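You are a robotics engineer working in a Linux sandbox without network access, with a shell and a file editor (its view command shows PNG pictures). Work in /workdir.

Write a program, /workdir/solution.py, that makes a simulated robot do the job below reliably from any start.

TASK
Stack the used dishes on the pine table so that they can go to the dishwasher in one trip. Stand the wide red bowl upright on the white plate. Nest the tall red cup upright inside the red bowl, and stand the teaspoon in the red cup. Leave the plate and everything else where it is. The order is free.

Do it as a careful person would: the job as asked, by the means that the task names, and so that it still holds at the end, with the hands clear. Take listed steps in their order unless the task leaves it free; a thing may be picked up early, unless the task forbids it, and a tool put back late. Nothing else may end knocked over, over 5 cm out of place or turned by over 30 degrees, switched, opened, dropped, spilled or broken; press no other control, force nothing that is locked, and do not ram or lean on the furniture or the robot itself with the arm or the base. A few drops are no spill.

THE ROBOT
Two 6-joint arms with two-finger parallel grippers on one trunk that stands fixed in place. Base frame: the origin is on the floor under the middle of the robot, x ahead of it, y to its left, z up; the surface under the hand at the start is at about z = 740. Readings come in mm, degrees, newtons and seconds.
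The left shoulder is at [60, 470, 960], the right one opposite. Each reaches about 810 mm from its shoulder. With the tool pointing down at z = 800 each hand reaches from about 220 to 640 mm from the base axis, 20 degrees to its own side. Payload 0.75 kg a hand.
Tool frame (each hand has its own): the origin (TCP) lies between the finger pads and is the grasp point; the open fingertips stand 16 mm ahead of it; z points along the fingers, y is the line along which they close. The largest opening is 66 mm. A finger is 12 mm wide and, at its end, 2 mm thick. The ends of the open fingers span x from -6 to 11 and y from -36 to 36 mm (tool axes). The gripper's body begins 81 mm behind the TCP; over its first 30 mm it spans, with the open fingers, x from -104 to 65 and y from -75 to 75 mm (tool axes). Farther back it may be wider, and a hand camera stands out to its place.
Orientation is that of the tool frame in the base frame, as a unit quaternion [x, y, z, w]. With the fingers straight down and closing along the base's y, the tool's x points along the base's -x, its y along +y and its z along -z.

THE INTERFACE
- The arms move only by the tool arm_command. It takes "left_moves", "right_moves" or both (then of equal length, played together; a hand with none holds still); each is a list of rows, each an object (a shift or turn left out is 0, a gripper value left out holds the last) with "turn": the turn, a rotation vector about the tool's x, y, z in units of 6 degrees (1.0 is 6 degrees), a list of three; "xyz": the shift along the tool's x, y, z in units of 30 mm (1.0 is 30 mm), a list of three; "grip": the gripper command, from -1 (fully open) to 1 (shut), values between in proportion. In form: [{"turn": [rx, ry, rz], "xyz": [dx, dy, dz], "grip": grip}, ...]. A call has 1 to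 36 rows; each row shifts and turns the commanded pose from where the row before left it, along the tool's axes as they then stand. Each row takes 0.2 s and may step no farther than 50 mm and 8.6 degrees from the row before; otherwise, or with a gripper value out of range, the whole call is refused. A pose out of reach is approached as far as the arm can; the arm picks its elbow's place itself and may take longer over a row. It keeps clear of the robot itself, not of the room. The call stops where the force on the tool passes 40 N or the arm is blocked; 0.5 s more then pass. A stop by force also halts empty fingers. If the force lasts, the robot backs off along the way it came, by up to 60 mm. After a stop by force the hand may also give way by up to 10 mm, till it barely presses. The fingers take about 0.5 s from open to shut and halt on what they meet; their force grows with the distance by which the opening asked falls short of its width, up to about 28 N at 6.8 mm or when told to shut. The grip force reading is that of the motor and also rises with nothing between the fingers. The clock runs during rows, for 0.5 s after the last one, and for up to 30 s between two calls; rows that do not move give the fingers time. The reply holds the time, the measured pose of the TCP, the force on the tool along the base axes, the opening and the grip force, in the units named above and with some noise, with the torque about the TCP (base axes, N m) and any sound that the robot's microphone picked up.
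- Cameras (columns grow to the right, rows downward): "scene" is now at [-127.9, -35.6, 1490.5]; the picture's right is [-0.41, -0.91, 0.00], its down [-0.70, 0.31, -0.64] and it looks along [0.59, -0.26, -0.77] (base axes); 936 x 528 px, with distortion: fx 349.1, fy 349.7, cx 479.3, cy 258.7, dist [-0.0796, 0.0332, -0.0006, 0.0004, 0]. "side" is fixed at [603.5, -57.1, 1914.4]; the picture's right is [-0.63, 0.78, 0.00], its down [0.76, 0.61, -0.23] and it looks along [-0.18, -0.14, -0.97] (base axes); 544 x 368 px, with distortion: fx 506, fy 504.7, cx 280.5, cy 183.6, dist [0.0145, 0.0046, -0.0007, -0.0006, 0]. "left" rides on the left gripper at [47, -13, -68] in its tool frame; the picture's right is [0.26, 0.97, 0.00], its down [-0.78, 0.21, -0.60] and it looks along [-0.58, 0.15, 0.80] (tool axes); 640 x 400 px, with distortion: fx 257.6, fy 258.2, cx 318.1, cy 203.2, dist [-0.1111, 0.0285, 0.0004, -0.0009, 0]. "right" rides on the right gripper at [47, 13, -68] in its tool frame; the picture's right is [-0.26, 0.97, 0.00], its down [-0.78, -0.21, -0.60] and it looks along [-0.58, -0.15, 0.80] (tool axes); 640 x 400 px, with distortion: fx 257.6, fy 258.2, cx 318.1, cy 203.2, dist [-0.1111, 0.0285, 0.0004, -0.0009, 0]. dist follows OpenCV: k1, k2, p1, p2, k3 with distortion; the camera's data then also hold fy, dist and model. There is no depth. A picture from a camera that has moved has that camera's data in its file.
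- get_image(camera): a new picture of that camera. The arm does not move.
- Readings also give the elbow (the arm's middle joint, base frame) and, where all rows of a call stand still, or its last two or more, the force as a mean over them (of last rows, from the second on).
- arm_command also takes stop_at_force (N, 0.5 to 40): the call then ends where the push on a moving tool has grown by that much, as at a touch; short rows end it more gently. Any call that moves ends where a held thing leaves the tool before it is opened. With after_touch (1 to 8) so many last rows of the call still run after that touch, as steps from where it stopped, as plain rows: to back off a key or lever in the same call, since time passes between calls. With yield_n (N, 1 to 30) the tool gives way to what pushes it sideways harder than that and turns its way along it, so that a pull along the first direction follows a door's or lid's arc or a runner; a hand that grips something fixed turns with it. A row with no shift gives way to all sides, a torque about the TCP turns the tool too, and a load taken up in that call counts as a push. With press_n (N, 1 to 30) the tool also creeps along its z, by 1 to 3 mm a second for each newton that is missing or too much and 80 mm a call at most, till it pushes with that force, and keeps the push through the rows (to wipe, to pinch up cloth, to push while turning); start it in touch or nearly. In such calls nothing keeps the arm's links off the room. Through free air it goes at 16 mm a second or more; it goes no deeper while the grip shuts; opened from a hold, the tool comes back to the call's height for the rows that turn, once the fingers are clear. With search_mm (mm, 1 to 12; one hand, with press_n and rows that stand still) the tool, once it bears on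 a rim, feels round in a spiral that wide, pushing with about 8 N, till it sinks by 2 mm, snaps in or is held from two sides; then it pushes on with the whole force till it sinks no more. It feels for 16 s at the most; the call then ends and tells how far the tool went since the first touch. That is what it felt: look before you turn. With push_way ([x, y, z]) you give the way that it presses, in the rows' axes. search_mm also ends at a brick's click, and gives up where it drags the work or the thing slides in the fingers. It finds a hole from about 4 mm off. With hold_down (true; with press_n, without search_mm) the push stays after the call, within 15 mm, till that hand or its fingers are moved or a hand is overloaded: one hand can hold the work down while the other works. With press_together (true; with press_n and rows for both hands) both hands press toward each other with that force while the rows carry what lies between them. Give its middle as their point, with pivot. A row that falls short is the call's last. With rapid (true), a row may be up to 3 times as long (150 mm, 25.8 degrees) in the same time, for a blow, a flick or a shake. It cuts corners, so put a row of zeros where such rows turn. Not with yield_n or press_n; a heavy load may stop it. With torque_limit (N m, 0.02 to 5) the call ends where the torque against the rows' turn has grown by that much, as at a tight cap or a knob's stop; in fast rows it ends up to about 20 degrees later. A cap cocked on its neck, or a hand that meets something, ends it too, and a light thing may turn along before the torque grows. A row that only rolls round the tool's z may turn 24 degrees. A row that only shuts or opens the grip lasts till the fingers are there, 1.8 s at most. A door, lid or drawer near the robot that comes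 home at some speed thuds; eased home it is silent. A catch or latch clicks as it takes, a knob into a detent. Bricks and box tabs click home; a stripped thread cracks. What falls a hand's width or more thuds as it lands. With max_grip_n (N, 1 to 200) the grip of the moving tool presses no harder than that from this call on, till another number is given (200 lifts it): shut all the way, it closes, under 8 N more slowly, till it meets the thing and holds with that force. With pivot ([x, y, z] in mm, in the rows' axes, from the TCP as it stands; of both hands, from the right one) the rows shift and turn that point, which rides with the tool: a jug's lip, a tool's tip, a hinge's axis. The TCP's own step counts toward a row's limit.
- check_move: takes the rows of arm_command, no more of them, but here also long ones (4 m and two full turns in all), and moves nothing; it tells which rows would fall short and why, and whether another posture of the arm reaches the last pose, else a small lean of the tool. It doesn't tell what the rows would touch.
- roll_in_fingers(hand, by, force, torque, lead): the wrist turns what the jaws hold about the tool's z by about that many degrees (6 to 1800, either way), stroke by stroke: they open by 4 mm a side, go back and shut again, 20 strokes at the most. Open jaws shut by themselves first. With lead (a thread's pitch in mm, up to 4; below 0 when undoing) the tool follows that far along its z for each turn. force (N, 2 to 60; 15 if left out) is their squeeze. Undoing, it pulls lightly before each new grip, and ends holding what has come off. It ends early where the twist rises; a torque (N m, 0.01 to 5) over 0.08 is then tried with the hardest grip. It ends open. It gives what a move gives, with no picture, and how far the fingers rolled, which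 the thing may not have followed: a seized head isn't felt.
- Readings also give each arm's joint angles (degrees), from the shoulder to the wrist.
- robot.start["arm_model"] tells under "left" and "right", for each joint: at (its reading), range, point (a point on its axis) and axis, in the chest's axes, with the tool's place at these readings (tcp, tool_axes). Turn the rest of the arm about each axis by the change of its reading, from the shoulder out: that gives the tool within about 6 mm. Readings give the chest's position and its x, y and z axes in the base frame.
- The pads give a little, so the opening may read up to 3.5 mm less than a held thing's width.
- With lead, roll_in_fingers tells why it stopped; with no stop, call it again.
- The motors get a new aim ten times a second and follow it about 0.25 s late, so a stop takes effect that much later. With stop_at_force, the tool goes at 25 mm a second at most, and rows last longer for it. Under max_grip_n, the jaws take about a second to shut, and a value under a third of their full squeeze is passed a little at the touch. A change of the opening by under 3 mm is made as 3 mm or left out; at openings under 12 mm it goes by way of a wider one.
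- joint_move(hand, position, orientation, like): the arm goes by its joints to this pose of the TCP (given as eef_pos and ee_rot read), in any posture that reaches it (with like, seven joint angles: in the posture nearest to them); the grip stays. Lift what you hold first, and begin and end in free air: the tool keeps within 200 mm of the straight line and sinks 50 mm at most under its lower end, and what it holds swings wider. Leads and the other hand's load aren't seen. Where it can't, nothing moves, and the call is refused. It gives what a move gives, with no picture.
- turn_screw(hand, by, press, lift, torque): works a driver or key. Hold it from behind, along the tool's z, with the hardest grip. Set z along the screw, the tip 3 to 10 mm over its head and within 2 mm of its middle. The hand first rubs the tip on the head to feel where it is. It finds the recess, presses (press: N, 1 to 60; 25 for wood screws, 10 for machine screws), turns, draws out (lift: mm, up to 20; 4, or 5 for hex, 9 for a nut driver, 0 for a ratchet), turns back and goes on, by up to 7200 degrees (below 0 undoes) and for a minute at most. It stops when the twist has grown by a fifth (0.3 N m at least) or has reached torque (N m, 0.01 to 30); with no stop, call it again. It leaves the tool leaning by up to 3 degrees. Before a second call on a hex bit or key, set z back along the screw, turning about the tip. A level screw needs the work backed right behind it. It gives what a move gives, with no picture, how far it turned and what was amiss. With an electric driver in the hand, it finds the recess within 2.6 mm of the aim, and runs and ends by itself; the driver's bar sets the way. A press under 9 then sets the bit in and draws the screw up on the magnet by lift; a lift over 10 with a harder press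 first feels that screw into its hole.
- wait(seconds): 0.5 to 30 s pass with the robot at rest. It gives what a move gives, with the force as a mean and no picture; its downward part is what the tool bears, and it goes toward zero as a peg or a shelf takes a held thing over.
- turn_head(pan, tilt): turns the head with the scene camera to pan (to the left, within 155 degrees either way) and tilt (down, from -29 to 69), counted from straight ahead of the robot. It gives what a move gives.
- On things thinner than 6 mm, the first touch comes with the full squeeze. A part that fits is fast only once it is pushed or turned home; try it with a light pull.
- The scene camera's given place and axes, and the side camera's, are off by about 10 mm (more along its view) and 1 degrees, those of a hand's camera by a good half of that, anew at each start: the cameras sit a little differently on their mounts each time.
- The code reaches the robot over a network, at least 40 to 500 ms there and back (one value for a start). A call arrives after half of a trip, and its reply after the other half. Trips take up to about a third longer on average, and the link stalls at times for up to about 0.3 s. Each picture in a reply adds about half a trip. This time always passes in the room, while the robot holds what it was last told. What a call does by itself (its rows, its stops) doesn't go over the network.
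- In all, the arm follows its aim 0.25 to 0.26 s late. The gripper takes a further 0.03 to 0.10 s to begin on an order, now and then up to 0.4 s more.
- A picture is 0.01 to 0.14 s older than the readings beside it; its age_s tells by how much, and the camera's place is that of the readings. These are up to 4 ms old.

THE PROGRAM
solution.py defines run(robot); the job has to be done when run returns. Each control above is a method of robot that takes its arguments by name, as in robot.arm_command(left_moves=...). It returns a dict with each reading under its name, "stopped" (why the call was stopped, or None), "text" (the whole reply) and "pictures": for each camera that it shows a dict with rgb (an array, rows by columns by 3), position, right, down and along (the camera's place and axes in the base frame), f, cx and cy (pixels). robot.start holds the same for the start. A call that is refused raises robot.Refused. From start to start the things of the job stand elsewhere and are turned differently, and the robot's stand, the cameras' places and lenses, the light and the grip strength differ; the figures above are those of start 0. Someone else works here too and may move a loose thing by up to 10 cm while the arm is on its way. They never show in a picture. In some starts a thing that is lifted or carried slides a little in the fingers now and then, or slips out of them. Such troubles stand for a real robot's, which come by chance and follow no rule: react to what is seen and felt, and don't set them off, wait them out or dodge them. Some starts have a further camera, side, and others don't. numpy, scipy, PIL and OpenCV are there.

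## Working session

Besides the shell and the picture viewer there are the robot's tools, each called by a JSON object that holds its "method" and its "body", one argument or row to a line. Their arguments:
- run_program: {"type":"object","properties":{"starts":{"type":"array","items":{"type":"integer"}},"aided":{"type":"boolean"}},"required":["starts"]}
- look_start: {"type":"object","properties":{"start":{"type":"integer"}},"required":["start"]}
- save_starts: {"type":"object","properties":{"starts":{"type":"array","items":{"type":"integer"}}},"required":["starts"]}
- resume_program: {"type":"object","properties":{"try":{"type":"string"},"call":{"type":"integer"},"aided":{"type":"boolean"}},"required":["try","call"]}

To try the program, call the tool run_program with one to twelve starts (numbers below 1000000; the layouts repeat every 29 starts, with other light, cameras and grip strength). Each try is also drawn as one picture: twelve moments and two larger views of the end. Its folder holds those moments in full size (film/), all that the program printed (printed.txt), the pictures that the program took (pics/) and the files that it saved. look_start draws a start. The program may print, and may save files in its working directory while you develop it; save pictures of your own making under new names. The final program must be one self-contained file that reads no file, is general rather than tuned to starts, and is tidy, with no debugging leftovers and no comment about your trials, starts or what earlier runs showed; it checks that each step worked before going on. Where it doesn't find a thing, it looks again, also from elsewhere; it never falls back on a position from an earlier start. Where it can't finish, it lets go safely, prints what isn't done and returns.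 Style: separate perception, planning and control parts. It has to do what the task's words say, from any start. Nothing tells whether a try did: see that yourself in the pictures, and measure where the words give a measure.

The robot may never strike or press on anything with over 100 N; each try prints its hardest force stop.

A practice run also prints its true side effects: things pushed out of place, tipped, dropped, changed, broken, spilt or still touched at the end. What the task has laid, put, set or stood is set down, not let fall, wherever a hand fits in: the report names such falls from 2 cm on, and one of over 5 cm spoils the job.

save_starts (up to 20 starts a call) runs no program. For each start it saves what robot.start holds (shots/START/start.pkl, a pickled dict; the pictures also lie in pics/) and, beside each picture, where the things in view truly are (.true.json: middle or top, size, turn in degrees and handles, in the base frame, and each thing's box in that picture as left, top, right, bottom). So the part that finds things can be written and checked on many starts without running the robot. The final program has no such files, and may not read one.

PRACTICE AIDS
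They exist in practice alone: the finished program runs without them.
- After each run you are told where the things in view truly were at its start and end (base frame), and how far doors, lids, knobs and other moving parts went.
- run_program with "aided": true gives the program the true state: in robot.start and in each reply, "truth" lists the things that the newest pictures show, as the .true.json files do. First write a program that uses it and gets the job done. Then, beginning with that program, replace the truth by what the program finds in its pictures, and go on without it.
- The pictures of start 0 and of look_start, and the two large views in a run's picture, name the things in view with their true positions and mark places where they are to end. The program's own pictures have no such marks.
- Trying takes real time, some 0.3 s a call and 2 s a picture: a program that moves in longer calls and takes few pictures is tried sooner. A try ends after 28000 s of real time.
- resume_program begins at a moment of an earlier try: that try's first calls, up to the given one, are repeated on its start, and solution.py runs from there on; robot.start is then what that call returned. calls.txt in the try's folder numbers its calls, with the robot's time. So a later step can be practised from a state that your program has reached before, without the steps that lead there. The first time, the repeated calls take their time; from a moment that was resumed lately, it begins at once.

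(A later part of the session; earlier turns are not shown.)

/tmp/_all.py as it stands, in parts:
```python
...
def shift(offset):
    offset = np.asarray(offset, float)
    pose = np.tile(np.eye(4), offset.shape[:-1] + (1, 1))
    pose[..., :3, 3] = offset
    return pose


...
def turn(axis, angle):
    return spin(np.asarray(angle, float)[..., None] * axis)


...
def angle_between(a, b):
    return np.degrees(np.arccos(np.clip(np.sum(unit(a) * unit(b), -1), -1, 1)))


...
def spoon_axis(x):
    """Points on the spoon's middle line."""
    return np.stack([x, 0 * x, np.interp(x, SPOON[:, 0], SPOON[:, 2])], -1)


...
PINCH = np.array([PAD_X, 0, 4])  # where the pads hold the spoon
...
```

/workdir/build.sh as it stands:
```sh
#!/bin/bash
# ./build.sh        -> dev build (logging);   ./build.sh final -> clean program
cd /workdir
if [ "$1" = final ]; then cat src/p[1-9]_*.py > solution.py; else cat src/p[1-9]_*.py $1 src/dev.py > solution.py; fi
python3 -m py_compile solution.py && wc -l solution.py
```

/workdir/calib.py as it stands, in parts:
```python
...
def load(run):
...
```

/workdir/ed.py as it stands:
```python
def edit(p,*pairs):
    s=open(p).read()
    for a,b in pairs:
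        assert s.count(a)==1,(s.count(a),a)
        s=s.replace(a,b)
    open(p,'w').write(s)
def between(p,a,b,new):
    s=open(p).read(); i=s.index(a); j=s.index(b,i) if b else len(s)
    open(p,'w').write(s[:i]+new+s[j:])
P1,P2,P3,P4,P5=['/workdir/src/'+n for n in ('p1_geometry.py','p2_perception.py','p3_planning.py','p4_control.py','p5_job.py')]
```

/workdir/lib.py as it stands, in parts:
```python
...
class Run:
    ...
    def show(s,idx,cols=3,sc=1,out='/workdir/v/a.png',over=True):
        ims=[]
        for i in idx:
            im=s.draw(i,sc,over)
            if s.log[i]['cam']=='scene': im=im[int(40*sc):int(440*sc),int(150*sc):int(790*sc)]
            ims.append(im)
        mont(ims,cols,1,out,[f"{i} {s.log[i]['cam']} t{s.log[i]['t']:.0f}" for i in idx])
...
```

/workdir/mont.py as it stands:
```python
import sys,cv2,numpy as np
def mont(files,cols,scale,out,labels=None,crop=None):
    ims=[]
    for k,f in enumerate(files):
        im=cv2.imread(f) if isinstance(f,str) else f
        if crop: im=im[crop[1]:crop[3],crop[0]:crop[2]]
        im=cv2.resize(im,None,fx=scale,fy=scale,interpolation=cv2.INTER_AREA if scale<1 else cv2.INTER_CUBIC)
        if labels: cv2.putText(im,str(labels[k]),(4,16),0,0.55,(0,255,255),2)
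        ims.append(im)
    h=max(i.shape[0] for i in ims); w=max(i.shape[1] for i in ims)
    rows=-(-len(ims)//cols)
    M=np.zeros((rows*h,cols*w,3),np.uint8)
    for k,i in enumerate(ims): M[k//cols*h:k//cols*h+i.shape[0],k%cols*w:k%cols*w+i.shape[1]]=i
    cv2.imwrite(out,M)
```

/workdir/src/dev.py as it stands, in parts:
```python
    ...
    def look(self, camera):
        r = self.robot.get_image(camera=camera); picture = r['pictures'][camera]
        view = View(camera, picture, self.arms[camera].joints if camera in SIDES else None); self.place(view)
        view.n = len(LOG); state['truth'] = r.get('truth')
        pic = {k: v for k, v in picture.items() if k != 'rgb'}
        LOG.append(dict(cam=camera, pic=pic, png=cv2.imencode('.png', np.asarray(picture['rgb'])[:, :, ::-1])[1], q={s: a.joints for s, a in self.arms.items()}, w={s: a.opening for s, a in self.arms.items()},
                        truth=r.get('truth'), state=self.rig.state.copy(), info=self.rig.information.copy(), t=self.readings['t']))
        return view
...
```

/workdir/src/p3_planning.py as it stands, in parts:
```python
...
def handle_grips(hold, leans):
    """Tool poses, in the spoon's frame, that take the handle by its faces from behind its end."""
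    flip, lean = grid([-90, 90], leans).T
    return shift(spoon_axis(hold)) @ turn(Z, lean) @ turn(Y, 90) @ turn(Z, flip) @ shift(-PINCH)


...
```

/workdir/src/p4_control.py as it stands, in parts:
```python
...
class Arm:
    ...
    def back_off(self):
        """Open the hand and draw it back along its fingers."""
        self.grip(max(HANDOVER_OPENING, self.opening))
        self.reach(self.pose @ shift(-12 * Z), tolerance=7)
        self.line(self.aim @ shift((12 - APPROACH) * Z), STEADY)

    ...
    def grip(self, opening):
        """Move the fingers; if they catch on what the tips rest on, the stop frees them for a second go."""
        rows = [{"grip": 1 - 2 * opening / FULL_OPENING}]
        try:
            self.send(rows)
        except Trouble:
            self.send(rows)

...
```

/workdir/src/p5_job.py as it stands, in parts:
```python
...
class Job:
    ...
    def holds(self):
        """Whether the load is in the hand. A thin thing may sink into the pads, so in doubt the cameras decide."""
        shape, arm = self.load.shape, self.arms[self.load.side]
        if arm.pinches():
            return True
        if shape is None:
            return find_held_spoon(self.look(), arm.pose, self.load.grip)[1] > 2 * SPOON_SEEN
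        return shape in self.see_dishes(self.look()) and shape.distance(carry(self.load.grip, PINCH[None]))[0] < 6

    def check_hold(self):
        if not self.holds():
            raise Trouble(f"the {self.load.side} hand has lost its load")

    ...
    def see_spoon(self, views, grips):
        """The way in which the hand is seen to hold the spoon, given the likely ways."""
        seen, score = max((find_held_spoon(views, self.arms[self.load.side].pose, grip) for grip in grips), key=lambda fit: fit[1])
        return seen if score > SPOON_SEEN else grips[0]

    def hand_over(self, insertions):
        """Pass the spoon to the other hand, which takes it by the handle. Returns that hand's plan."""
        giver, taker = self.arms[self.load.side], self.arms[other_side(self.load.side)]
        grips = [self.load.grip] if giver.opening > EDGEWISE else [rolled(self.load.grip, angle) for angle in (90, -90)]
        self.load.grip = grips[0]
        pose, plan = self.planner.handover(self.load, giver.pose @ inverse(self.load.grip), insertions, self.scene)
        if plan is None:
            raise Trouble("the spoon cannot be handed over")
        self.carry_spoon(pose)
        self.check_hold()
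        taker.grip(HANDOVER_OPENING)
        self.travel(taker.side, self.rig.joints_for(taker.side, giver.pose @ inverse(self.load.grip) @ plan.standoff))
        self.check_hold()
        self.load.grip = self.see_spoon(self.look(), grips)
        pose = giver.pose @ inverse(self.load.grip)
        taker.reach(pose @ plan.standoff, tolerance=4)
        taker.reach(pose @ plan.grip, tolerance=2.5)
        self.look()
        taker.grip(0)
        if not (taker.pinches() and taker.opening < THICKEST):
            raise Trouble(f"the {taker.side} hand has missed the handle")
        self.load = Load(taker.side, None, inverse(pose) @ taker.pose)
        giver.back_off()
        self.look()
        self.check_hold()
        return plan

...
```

```bash
cd /workdir && sed -n '/move_spoon/,$p' runs/027_start108/out.txt | cut -c1-250 | head -90
```

```text
[ 169.8] move_spoon
[ 169.8] take_spoon
[ 179.5]       l pace36 at [376.6 208.2 814.8] off [ 5.3  5.1 13.8] 1.7deg F [-7.7, 7.4, 4.3] w 65.6
[ 179.5]    spoon ['l12'] 0.49 [372.9 194.4 747. ] yaw 109 z 742 err[ 0.9 -4.6  0. ] T(109.0, 0, [740.0, 754.0])
[ 179.5]    spoon ['l12'] 0.38 [381.2 173.1 747. ] yaw -69 z 742 err[  9.2 -25.9   0. ] T(109.0, 0, [740.0, 754.0])
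[ 180.8]    left grip 40 -> 39.7 0.0 [377.  207.1 814.8] F [-4.4, 3.8, 4.3]
[ 182.3]       l pace10 at [379.6 205.8 789.8] off [ 9.9  2.  19.8] 2.2deg F [2.1, -3.5, 6.6] w 39.7
[ 183.4]       l pace10 at [373.5 206.1 774. ] off [3.8 2.3 4. ] 1.0deg F [2.6, -2.9, 6.4] w 39.7
[ 184.5]       l pace10 at [369.  205.  769.7] off [-0.7  1.1 -0.3] 0.3deg F [-3.1, 5.3, 4.9] w 39.7
[ 184.5]    spoon ['l13'] 0.53 [373.9 193.6 747. ] yaw 108 z 742 err[ 1.9 -5.4  0. ] T(109.0, 0, [740.0, 754.0])
[ 185.8]    left grip 26.0 -> 25.7 0.0 [367.4 206.3 768.3] F [-8.5, 8.8, 3.2]
[ 186.6]       l pace10 at [366.8 206.6 762.6] off [-4.1  3.4 -1.4] 0.8deg F [-5.7, 5.2, 6.6] w 25.7
[ 187.5]       l pace10 at [368.8 203.9 761.8] off [-2.1  0.7 -2.2] 0.3deg F [-10.7, 9.1, 6.2] w 25.7
[ 188.3]       l pace10 at [371.4 201.7 763.6] off [ 0.4 -1.5 -0.4] 0.3deg F [-12.1, 8.9, 3.2] w 25.7
[ 190.6]    touch [371.  202.9 756.8] [-11.3, 9.2, 13.3] tips 740.7
[ 191.6]       l pace4 at [371.  202.9 756.8] off [ 0.1 -0.3 -2.4] 0.3deg F [-6.5, 6.9, 7.0] w 25.1
[ 192.7]    left grip 0 -> 4.6 32.2 [371.  202.9 756.8] F [-6.1, 5.6, 4.1]
[ 194.3]       l pace10 at [365.8 206.8 784.5] off [ -5.3   3.9 -17.3] 1.8deg F [-1.1, 1.1, -10.2] w 4.6
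[ 194.3] hand_over
[ 194.3] carry_spoon
[ 198.2]       l pace20 at [489.   24.4 925.6] off [-1.   5.7 13. ] 2.1deg F [-18.3, 12.1, 0.5] w 4.3
[ 199.3]    right grip 40.0 -> 39.7 0.0 [ 317.9 -437.8 1092.3] F [2.5, 0.2, -1.8]
[ 202.4]       r pace36 at [ 490.6  -76.5 1030.1] off [-0.2 -1.2 11.3] 1.4deg F [-17.8, -10.9, -4.3] w 39.7
[ 202.4]    held ['s14', 'l15', 'r16'] 0.99 [491.1   8.5 931.9] yaw 89 z 879 err[ 0.1 -8.5  1.9] T(89.0, 51, [871.0, 988.0]) change [0.  2.  0.5] hold [81.   0.5 11.2]
[ 204.6]       r pace10 at [ 495.4  -76.  1036.5] off [ 1.8 -2.  10.5] 1.3deg F [-21.0, -13.0, -7.0] w 39.7
[ 205.4]       r pace10 at [ 494.6  -74.  1033.6] off [ 1.  -0.   7.6] 1.1deg F [-2.0, -0.9, 3.8] w 39.7
[ 206.2]       r pace10 at [ 493.9  -72.7 1027.2] off [0.4 1.3 1.2] 0.3deg F [-1.7, -0.2, 4.4] w 39.7
[ 208.5]       r pace10 at [493.5 -30.2 964.6] off [-1.  -1.6 -5.5] 0.9deg F [-19.5, -15.6, -2.0] w 39.7
[ 209.3]       r pace10 at [495.4 -28.9 967.6] off [ 0.9 -0.3 -2.6] 0.4deg F [-10.9, -8.5, -1.2] w 39.7
[ 210.2]       r pace10 at [496.3 -28.6 967.9] off [ 1.8  0.  -2.3] 0.2deg F [7.9, 3.1, 4.5] w 39.7
[ 211.0]       r pace10 at [495.8 -29.  966. ] off [ 1.4 -0.4 -4.2] 0.4deg F [13.3, 8.0, 4.4] w 39.7
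[ 211.9]       r pace10 at [494.9 -28.5 964.8] off [ 0.4  0.1 -5.4] 0.4deg F [-2.1, -1.2, -2.6] w 39.7
[ 213.7]    right grip 0 -> 1.6 31.8 [492.2 -23.7 967.3] F [13.1, 10.4, 3.1]
[ 214.7]    left grip 40.0 -> 40.5 0.1 [491.3  23.7 922.5] F [-7.5, 4.1, -0.1]
[ 216.0]       l pace10 at [493.5  36.3 924.5] off [ 2.5  3.6 -5.9] 1.5deg F [20.0, -14.2, -4.9] w 40.5
[ 216.8]       l pace10 at [493.4  35.8 927.5] off [ 2.3  3.1 -2.9] 0.9deg F [18.9, -12.8, -3.5] w 40.5
[ 218.1]       l pace20 at [490.9  75.9 970.4] off [ 1.1 -2.   0.5] 0.4deg F [19.4, -11.4, -2.0] w 40.5
[ 218.1] watch
[ 224.6]       l pace36 at [ 298.7  102.1 1061.4] off [ 3.1 -0.2  2.9] 1.8deg F [12.2, -11.3, 1.2] w 40.5
[ 225.5] stand_spoon
[ 225.5] carry_spoon
[ 230.4]       r pace20 at [ 309.6  -83.3 1054.1] off [ 0.7  4.6 -7. ] 1.7deg F [14.1, 21.8, 9.0] w 1.4
[ 230.4] spoon_landing
[ 230.4]    fit ['s23', 'l24', 'r25'] L  | plate [309.2 -86.7 740. ] t0.0 127/134 err[ 1.2 -4.7 -0. ] T0 | bowl [311.2 -90.6 746.1] t0.4 255/300 err[ 1.5 -4.5 -0.4] T0 | cup [311.9 -90.  767.2] t0.7 377/391 err[ 0.9 -4.1  0.2] T1
[ 230.4]    held ['s23', 'l24'] 0.42 [ 308.9  -93.1 1006. ] yaw -62 z 937 err[ 1.9 -4.1  3. ] T(-62.0, 103, [932.0, 1073.0]) change [-0.   6.5  4. ] hold [26.2 -0.1  4.4]
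[ 232.6]       r pace10 at [ 309.3  -76.1 1065.4] off [-0.3 -0.6  4.9] 1.6deg F [-9.3, -14.6, -9.9] w 1.4
[ 233.6]       r pace10 at [ 308.6  -74.2 1065.7] off [-1.   1.3  5.3] 0.8deg F [-8.8, -13.3, -5.6] w 1.4
[ 234.4]       r pace10 at [ 310.6  -74.5 1061.3] off [0.9 1.  0.9] 0.6deg F [2.0, 4.8, 6.1] w 1.4
[ 234.4] spoon_landing
[ 234.4]    fit ['s26', 'l27', 'r28'] L  | plate [309.9 -86.6 740. ] t0.0 128/134 err[ 1.9 -4.6 -0. ] T0 | bowl [311.7 -90.6 746.1] t0.6 242/292 err[ 2.1 -4.4 -0.4] T0 | cup [312.4 -90.2 767.1] t0.7 361/369 err[ 1.4 -4.2  0.1] T1
[ 234.4]    held ['s26', 'l27'] 0.50 [ 310.8  -81.9 1012.2] yaw -69 z 943 err[ 2.8 -4.9  2.2] T(-57.0, 100, [939.0, 1081.0]) change [-0.1  7.5  7. ] hold [25.2  2.4  4.4]
[ 237.2]       r pace10 at [ 314.7  -73.7 1056.8] off [ 1.   1.8 -4.8] 0.5deg F [7.0, 10.8, 7.5] w 1.4
[ 238.1]       r pace10 at [ 315.2  -74.4 1056.7] off [ 1.5  1.1 -4.8] 0.5deg F [1.7, 4.2, -0.5] w 1.4
[ 238.9]       r pace10 at [ 315.   -75.4 1053.6] off [ 1.3  0.1 -7.9] 0.9deg F [14.7, 21.6, 8.6] w 1.4
[ 240.0]       r pace10 at [ 314.4  -76.3 1055.2] off [ 0.7 -0.8 -6.3] 0.9deg F [8.6, 13.3, 3.4] w 1.4
[ 240.8]       r pace10 at [ 313.3  -76.6 1061. ] off [-0.4 -1.  -0.5] 0.1deg F [9.6, 13.6, 3.0] w 1.4
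[ 244.5]       r pace10 at [316.2 -83.2 943.6] off [ 2.7  2.4 23.1] 2.6deg F [1.0, 2.3, 5.7] w 1.4
[ 245.5]       r pace10 at [314.9 -85.6 924.2] off [ 1.4 -0.1  3.7] 0.9deg F [-1.3, -2.7, 2.8] w 1.4
[ 246.4]       r pace10 at [314.3 -86.5 920.2] off [ 0.8 -1.  -0.4] 0.3deg F [-3.3, -6.5, 0.6] w 1.4
[ 248.0]       r pace4 at [313.7 -85.9 902.2] off [ 0.2 -0.4  1.7] 0.2deg F [1.0, 3.4, 6.4] w 1.4
[ 249.9]    right grip 16.0 -> 16.2 0.0 [313.8 -85.6 902.2] F [1.8, 3.7, 1.4]
[ 251.0]       r pace10 at [311.4 -89.7 902.6] off [ -2.3  -4.1 -11.6] 1.4deg F [-6.4, -7.4, -5.0] w 16.2
[ 252.0]       r pace10 at [313.2 -85.6 909.5] off [-0.6 -0.1 -4.7] 0.9deg F [-1.5, -4.0, -4.6] w 16.2
[ 253.7]       r pace10 at [311.6 -85.3 948.7] off [ -2.2   0.2 -13.5] 1.8deg F [-0.2, 0.6, -9.1] w 16.2
[ 254.7]       r pace10 at [313.1 -83.9 960.2] off [-0.7  1.7 -2. ] 0.4deg F [0.7, 0.6, -9.3] w 16.2
[ 254.7] withdraw
[ 257.8]       r pace36 at [ 320.8 -438.3 1093.4] off [1.1 0.7 5.2] 1.0deg F [12.0, -0.5, 6.0] w 16.2
[ 259.1]    right grip 66.0 -> 65.9 0.1 [ 318.9 -438.9 1093.4] F [9.1, -0.7, 0.8]
[ 261.8]       l pace36 at [ 330.9  420.8 1098. ] off [ 5.4 -1.2  0.1] 0.3deg F [12.6, 0.7, 4.6] w 40.5
[ 262.8]    left grip 66.0 -> 65.9 0.1 [ 329.5  421.9 1097.8] F [13.2, -0.3, 5.7]
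[ 262.8] survey
[ 262.8] other_views
[ 262.8]    fit ['s29', 'l30', 'r31'] L  | plate [310. -87. 740.] t0.0 115/119 err[ 2. -5. -0.] T0 | bowl [310.5 -90.  746.7] t1.0 204/238 err[ 1.3 -4.2  0.2] T0 | cup [310.  -89.8 767.2] t0.5 259/263 err[ 0.4 -4.1  0.2] T1
[ 262.8] locate_spoon
[ 262.8] spoon_stands
[ 267.6]       r pace36 at [289.1 -94.9 999.3] off [ 0.8 -6.5  5.2] 1.5deg F [-6.7, -13.4, -3.2] w 65.9
[ 267.6]    fit ['s32', 'r33'] L  | plate [310.1 -86.8 740. ] t0.0 114/116 err[ 2.1 -4.8 -0. ] T0 | bowl [312.1 -90.7 746.6] t0.6 150/198 err[ 2.6 -4.5  0.1] T0 | cup [312.8 -90.6 766.9] t0.7 191/193 err[ 1.9 -4.5 -0.1] T1
[ 271.6]       r pace36 at [ 320.2 -437.2 1092.2] off [0.2 2.6 3.4] 1.2deg F [13.0, -0.3, 5.1] w 65.9
[ 271.6]    within ['r33'] 0.38 off axis 8
[ 271.6] withdraw
[ 271.6] PRINT Done: the bowl is on the plate, the cup in the bowl and the spoon in the cup.
[ 271.6] real time 136 pictures 34
```

```bash
cd /workdir && python3 - <<'E'
from lib import *
r=Run('027'); r.show([14,15,16,17,18,19,20,21,22,26,27,28],3,1)
E
```

```text
(no output)
```

View /workdir/v/a.png

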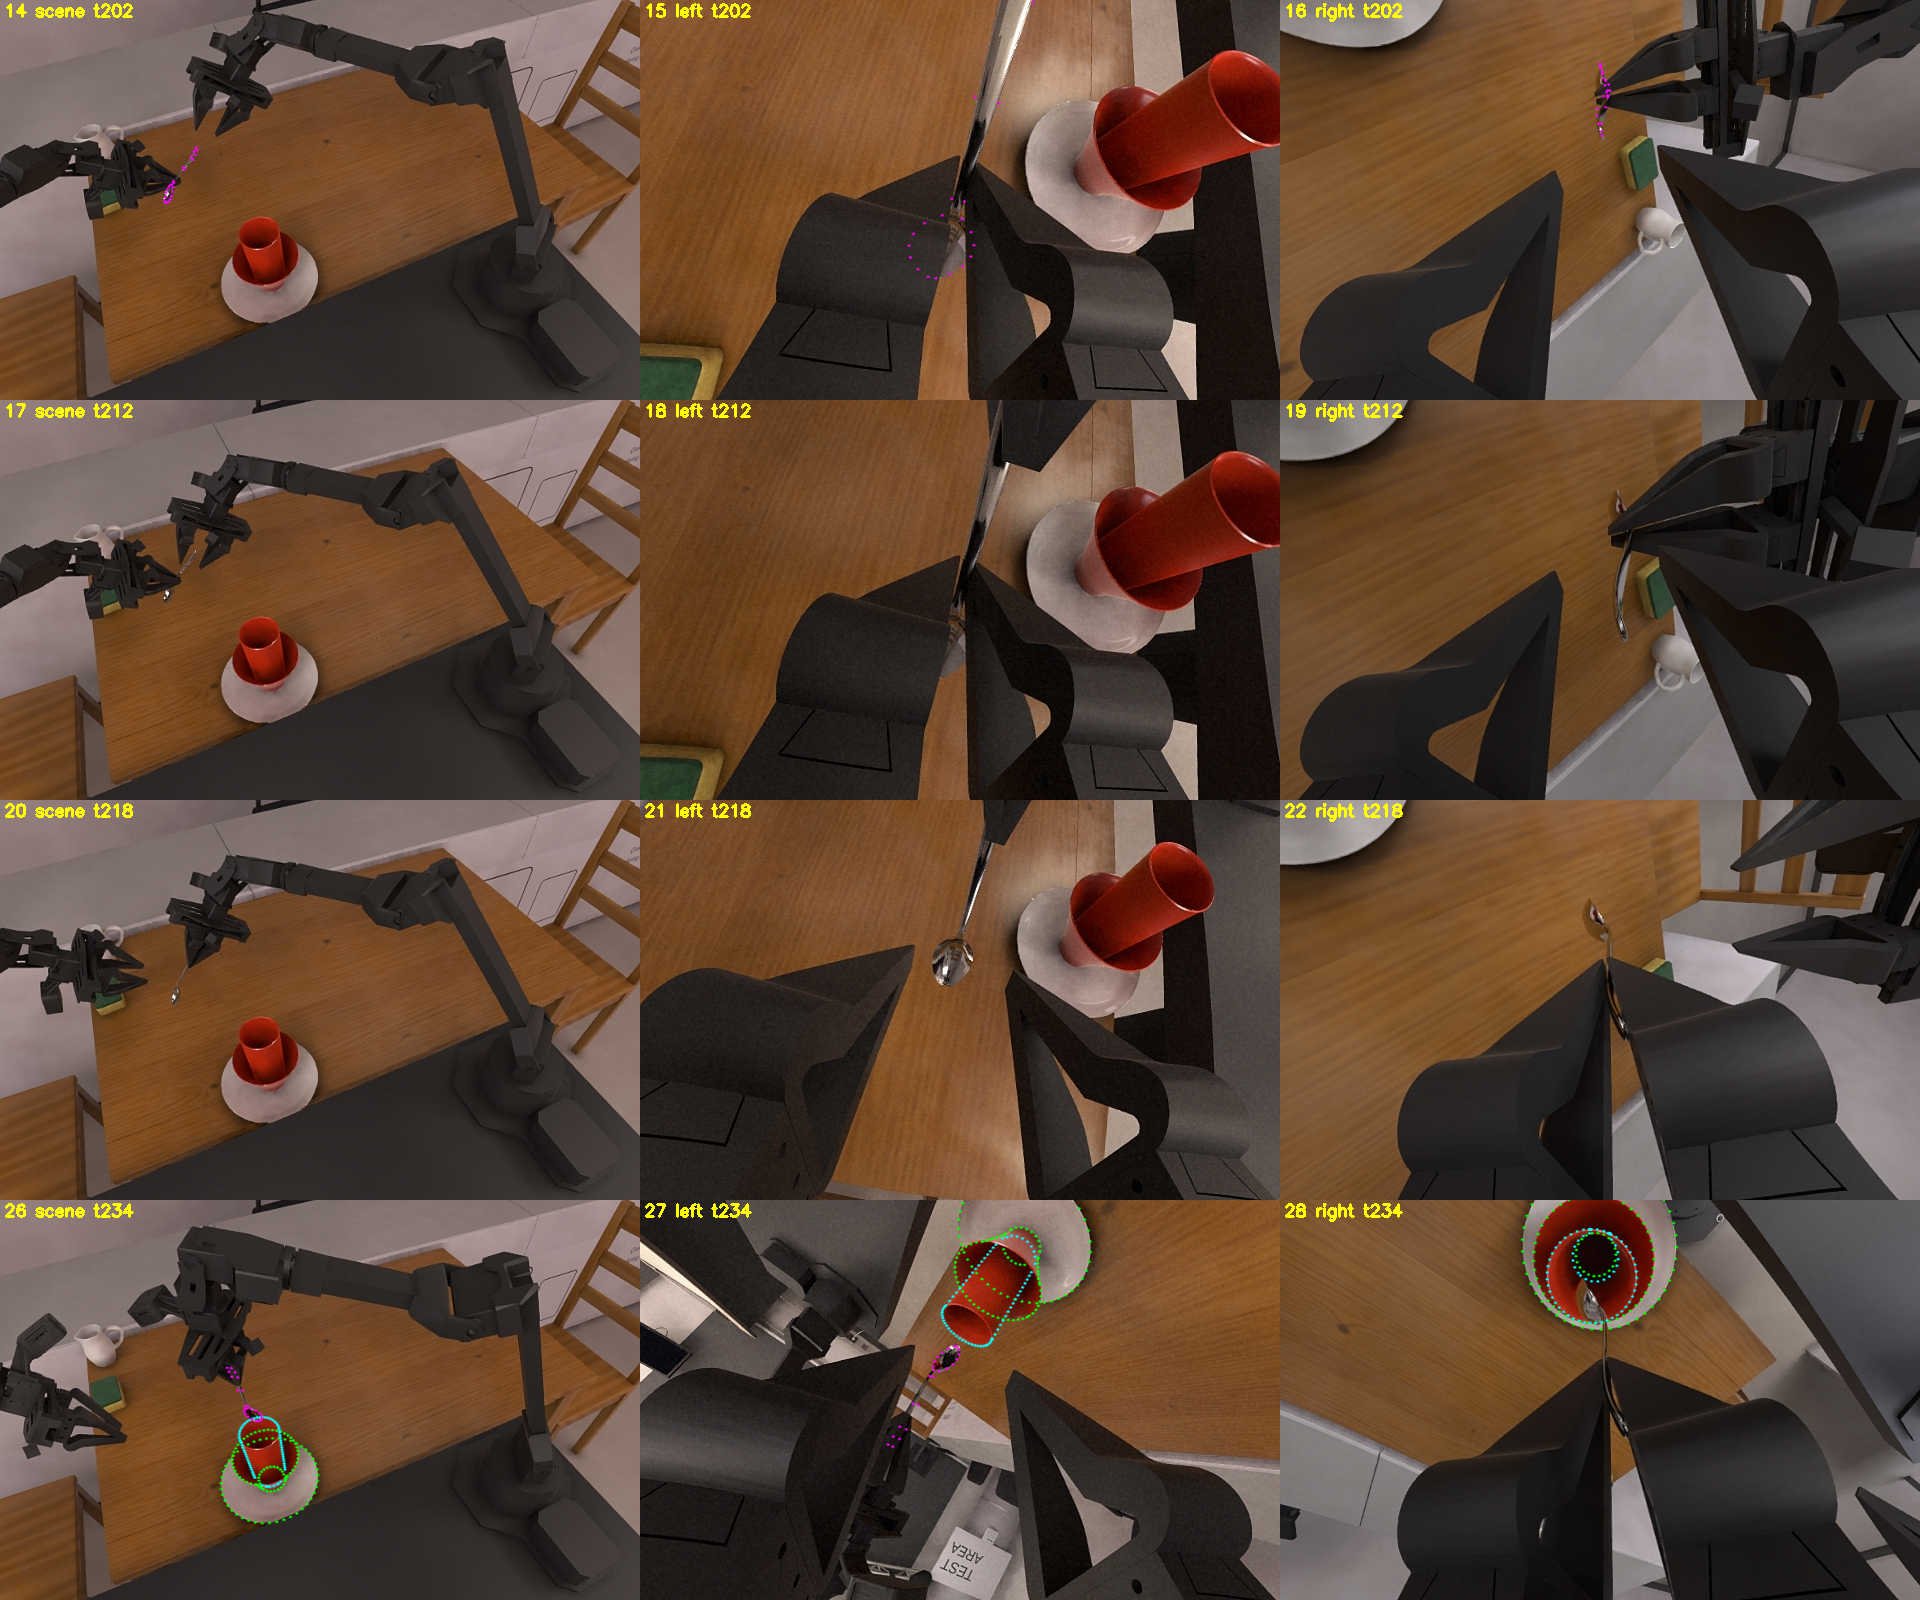

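```bash
cd /workdir && python3 - <<'E'
from ed import *
edit(P3,('''    return shift(spoon_axis(hold)) @ turn(Z, lean) @ turn(Y, 90) @ turn(Z, flip) @ shift(-PINCH)''',
'''    rise = angle_between(spoon_axis(hold + 12) - spoon_axis(hold - 12), X)
    return shift(spoon_axis(hold)) @ turn(Y, -rise) @ turn(Z, lean) @ turn(Y, 90) @ turn(Z, flip) @ shift(-PINCH)'''))
edit(P5,('''        self.look()
        taker.grip(0)''','''        taker.grip(0)'''),
('''        giver.back_off()
        self.look()
        self.check_hold()
''','''        giver.back_off()
        self.check_hold()
        self.load.grip = self.see_spoon(self.look(), [self.load.grip])
'''))
E
cat > src/x6.py <<'E'

ROUNDS = 10
E
./build.sh src/x6.py
```

```text
2131 solution.py
```

{"method": "run_program", "body": {
  "starts": [7,61,71,74,100,104,102,107,105,109,26,13],
  "aided": true
}}

```text
start 7: the program ran to its end; ended at 223 s after 174 calls; force stops 0; side effects: none; picture: runs/028_start7/film.png
truly, at the start (base frame, mm): red bowl middle [589.0, -18.0, 785.0], turned -56.0 degrees; side plate middle [330.0, -145.0, 750.0], turned 85.0 degrees; red cup middle [524.0, -364.0, 813.0], turned -60.0 degrees; teaspoon middle [320.0, 210.0, 747.0], turned -62.0 degrees
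truly, at the end (base frame, mm): red bowl middle [331.0, -144.0, 791.0], turned -4.0 degrees; side plate middle [330.0, -145.0, 750.0], turned 85.0 degrees; red cup middle [332.0, -145.0, 840.0], turned -55.0 degrees; teaspoon middle [329.0, -160.0, 839.0], turned 56.0 degrees
Done: the bowl is on the plate, the cup in the bowl and the spoon in the cup.

start 61: the program ran to its end; ended at 226 s after 180 calls; force stops 0; side effects: none; picture: runs/028_start61/film.png
truly, at the start (base frame, mm): red bowl middle [587.0, 52.0, 785.0], turned 122.0 degrees; side plate middle [287.0, 4.0, 750.0], turned -162.0 degrees; red cup middle [497.0, -200.0, 813.0], turned 109.0 degrees; teaspoon middle [319.0, 227.0, 747.0], turned -10.0 degrees
truly, at the end (base frame, mm): red bowl middle [289.0, 2.0, 791.0], turned 94.0 degrees; side plate middle [287.0, 4.0, 750.0], turned -162.0 degrees; red cup middle [289.0, 3.0, 840.0], turned 112.0 degrees; teaspoon middle [304.0, -1.0, 839.0], turned 138.0 degrees
Done: the bowl is on the plate, the cup in the bowl and the spoon in the cup.

start 71: the program ran to its end; ended at 185 s after 154 calls; force stops 0; side effects: none; picture: runs/028_start71/film.png
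truly, at the start (base frame, mm): red bowl middle [663.0, -194.0, 785.0], turned -97.0 degrees; side plate middle [473.0, 6.0, 750.0], turned 85.0 degrees; red cup middle [354.0, -186.0, 813.0], turned -115.0 degrees; teaspoon middle [588.0, 218.0, 747.0], turned -54.0 degrees
truly, at the end (base frame, mm): red bowl middle [485.0, 12.0, 791.0], turned -89.0 degrees; side plate middle [473.0, 6.0, 750.0], turned 85.0 degrees; red cup middle [482.0, 11.0, 840.0], turned -102.0 degrees; teaspoon middle [345.0, -178.0, 747.0], turned 150.0 degrees
Trying again: out of the right arm's reach
Trying again: the left hand cannot lay the spoon down
Trying again: the left hand cannot lay the spoon down
Trying again: the left hand cannot lay the spoon down
Trying again: the left hand cannot lay the spoon down
Trying again: the left hand cannot lay the spoon down
Trying again: the left hand cannot lay the spoon down
Trying again: the left hand cannot lay the spoon down
Could not withdraw: the left hand cannot lay the spoon down
Not done: standing the spoon in the cup.

start 74: the program ran to its end; ended at 260 s after 184 calls; force stops 0; side effects: none; picture: runs/028_start74/film.png
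truly, at the start (base frame, mm): red bowl middle [566.0, 231.0, 785.0], turned -179.0 degrees; side plate middle [390.0, 18.0, 750.0], turned -92.0 degrees; red cup middle [587.0, -166.0, 813.0], turned 78.0 degrees; teaspoon middle [424.0, 257.0, 747.0], turned -79.0 degrees
truly, at the end (base frame, mm): red bowl middle [390.0, 15.0, 791.0], turned 167.0 degrees; side plate middle [390.0, 18.0, 750.0], turned -92.0 degrees; red cup middle [390.0, 15.0, 839.0], turned 92.0 degrees; teaspoon middle [400.0, 26.0, 839.0], turned -128.0 degrees
Done: the bowl is on the plate, the cup in the bowl and the spoon in the cup.

start 100: the program ran to its end; ended at 326 s after 246 calls; force stops 0; side effects: none; picture: runs/028_start100/film.png
truly, at the start (base frame, mm): red bowl middle [663.0, -194.0, 785.0], turned -97.0 degrees; side plate middle [473.0, 6.0, 750.0], turned 85.0 degrees; red cup middle [354.0, -186.0, 813.0], turned -115.0 degrees; teaspoon middle [588.0, 218.0, 747.0], turned -54.0 degrees
truly, at the end (base frame, mm): red bowl middle [476.0, 14.0, 791.0], turned -92.0 degrees; side plate middle [473.0, 6.0, 750.0], turned 85.0 degrees; red cup middle [476.0, 13.0, 840.0], turned -126.0 degrees; teaspoon middle [490.0, 4.0, 839.0], turned 108.0 degrees
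Trying again: the right arm has no free way
Done: the bowl is on the plate, the cup in the bowl and the spoon in the cup.

start 104: the program ran to its end; ended at 261 s after 182 calls; force stops 0; side effects: none; picture: runs/028_start104/film.png
truly, at the start (base frame, mm): red bowl middle [548.0, 65.0, 785.0], turned -91.0 degrees; side plate middle [324.0, -196.0, 750.0], turned -99.0 degrees; red cup middle [611.0, -190.0, 813.0], turned 166.0 degrees; teaspoon middle [312.0, 53.0, 747.0], turned -135.0 degrees
truly, at the end (base frame, mm): red bowl middle [326.0, -199.0, 791.0], turned -89.0 degrees; side plate middle [324.0, -196.0, 750.0], turned -99.0 degrees; red cup middle [326.0, -200.0, 840.0], turned 164.0 degrees; teaspoon middle [337.0, -210.0, 839.0], turned 147.0 degrees
Trying again: the spoon does not lie as it seemed to
Done: the bowl is on the plate, the cup in the bowl and the spoon in the cup.

start 102: the program ran to its end; ended at 212 s after 172 calls; force stops 0; side effects: none; picture: runs/028_start102/film.png
truly, at the start (base frame, mm): red bowl middle [620.0, -105.0, 785.0], turned 158.0 degrees; side plate middle [335.0, -316.0, 750.0], turned -176.0 degrees; red cup middle [652.0, -294.0, 813.0], turned 133.0 degrees; teaspoon middle [477.0, 43.0, 747.0], turned 148.0 degrees
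truly, at the end (base frame, mm): red bowl middle [335.0, -318.0, 791.0], turned -138.0 degrees; side plate middle [335.0, -316.0, 750.0], turned -176.0 degrees; red cup middle [335.0, -317.0, 840.0], turned 129.0 degrees; teaspoon middle [333.0, -311.0, 837.0], turned -78.0 degrees
Done: the bowl is on the plate, the cup in the bowl and the spoon in the cup.

start 107: the program ran to its end; ended at 220 s after 179 calls; force stops 0; side effects: none; picture: runs/028_start107/film.png
truly, at the start (base frame, mm): red bowl middle [571.0, 42.0, 785.0], turned -9.0 degrees; side plate middle [370.0, 48.0, 750.0], turned 180.0 degrees; red cup middle [497.0, -130.0, 813.0], turned -37.0 degrees; teaspoon middle [294.0, 286.0, 747.0], turned 110.0 degrees
truly, at the end (base frame, mm): red bowl middle [373.0, 51.0, 791.0], turned -15.0 degrees; side plate middle [370.0, 48.0, 750.0], turned 180.0 degrees; red cup middle [374.0, 48.0, 839.0], turned -39.0 degrees; teaspoon middle [384.0, 35.0, 838.0], turned 121.0 degrees
Done: the bowl is on the plate, the cup in the bowl and the spoon in the cup.

start 105: the program ran to its end; ended at 221 s after 185 calls; force stops 0; side effects: none; picture: runs/028_start105/film.png
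truly, at the start (base frame, mm): red bowl middle [580.0, -147.0, 785.0], turned 132.0 degrees; side plate middle [321.0, -305.0, 750.0], turned 94.0 degrees; red cup middle [501.0, -423.0, 813.0], turned -155.0 degrees; teaspoon middle [363.0, 46.0, 747.0], turned 42.0 degrees
truly, at the end (base frame, mm): red bowl middle [321.0, -306.0, 791.0], turned 81.0 degrees; side plate middle [321.0, -305.0, 750.0], turned 94.0 degrees; red cup middle [321.0, -306.0, 839.0], turned -152.0 degrees; teaspoon middle [318.0, -297.0, 838.0], turned -72.0 degrees
Trying again: the spoon has moved
Done: the bowl is on the plate, the cup in the bowl and the spoon in the cup.

start 109: the program ran to its end; ended at 248 s after 193 calls; force stops 0; side effects: none; picture: runs/028_start109/film.png
truly, at the start (base frame, mm): red bowl middle [618.0, -104.0, 785.0], turned -46.0 degrees; side plate middle [333.0, -64.0, 750.0], turned -99.0 degrees; red cup middle [611.0, -294.0, 813.0], turned -34.0 degrees; teaspoon middle [337.0, 155.0, 747.0], turned 123.0 degrees
truly, at the end (base frame, mm): red bowl middle [336.0, -64.0, 791.0], turned -109.0 degrees; side plate middle [333.0, -64.0, 750.0], turned -99.0 degrees; red cup middle [336.0, -64.0, 839.0], turned -37.0 degrees; teaspoon middle [346.0, -68.0, 839.0], turned 172.0 degrees
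Trying again: the spoon does not lie as it seemed to
Done: the bowl is on the plate, the cup in the bowl and the spoon in the cup.

start 26: the program ran to its end; ended at 303 s after 203 calls; force stops 0; side effects: none; picture: runs/028_start26/film.png
truly, at the start (base frame, mm): red bowl middle [694.0, -168.0, 785.0], turned -7.0 degrees; side plate middle [429.0, -20.0, 750.0], turned -145.0 degrees; red cup middle [558.0, -289.0, 813.0], turned -6.0 degrees; teaspoon middle [670.0, 214.0, 747.0], turned 95.0 degrees
truly, at the end (base frame, mm): red bowl middle [433.0, -14.0, 791.0], turned -1.0 degrees; side plate middle [429.0, -20.0, 750.0], turned -145.0 degrees; red cup middle [433.0, -15.0, 840.0], turned -11.0 degrees; teaspoon middle [437.0, -3.0, 839.0], turned -107.0 degrees
Done: the bowl is on the plate, the cup in the bowl and the spoon in the cup.

start 13: the program ran to its end; ended at 427 s after 313 calls; force stops 0; side effects: none; picture: runs/028_start13/film.png
truly, at the start (base frame, mm): red bowl middle [663.0, -194.0, 785.0], turned -97.0 degrees; side plate middle [473.0, 6.0, 750.0], turned 85.0 degrees; red cup middle [354.0, -186.0, 813.0], turned -115.0 degrees; teaspoon middle [588.0, 218.0, 747.0], turned -54.0 degrees
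truly, at the end (base frame, mm): red bowl middle [477.0, 9.0, 791.0], turned -89.0 degrees; side plate middle [473.0, 6.0, 750.0], turned 85.0 degrees; red cup middle [477.0, 11.0, 840.0], turned -94.0 degrees; teaspoon middle [481.0, 22.0, 838.0], turned -85.0 degrees
Trying again: the left hand has no good grip
Trying again: the right hand has lost its load
Done: the bowl is on the plate, the cup in the bowl and the spoon in the cup.
```

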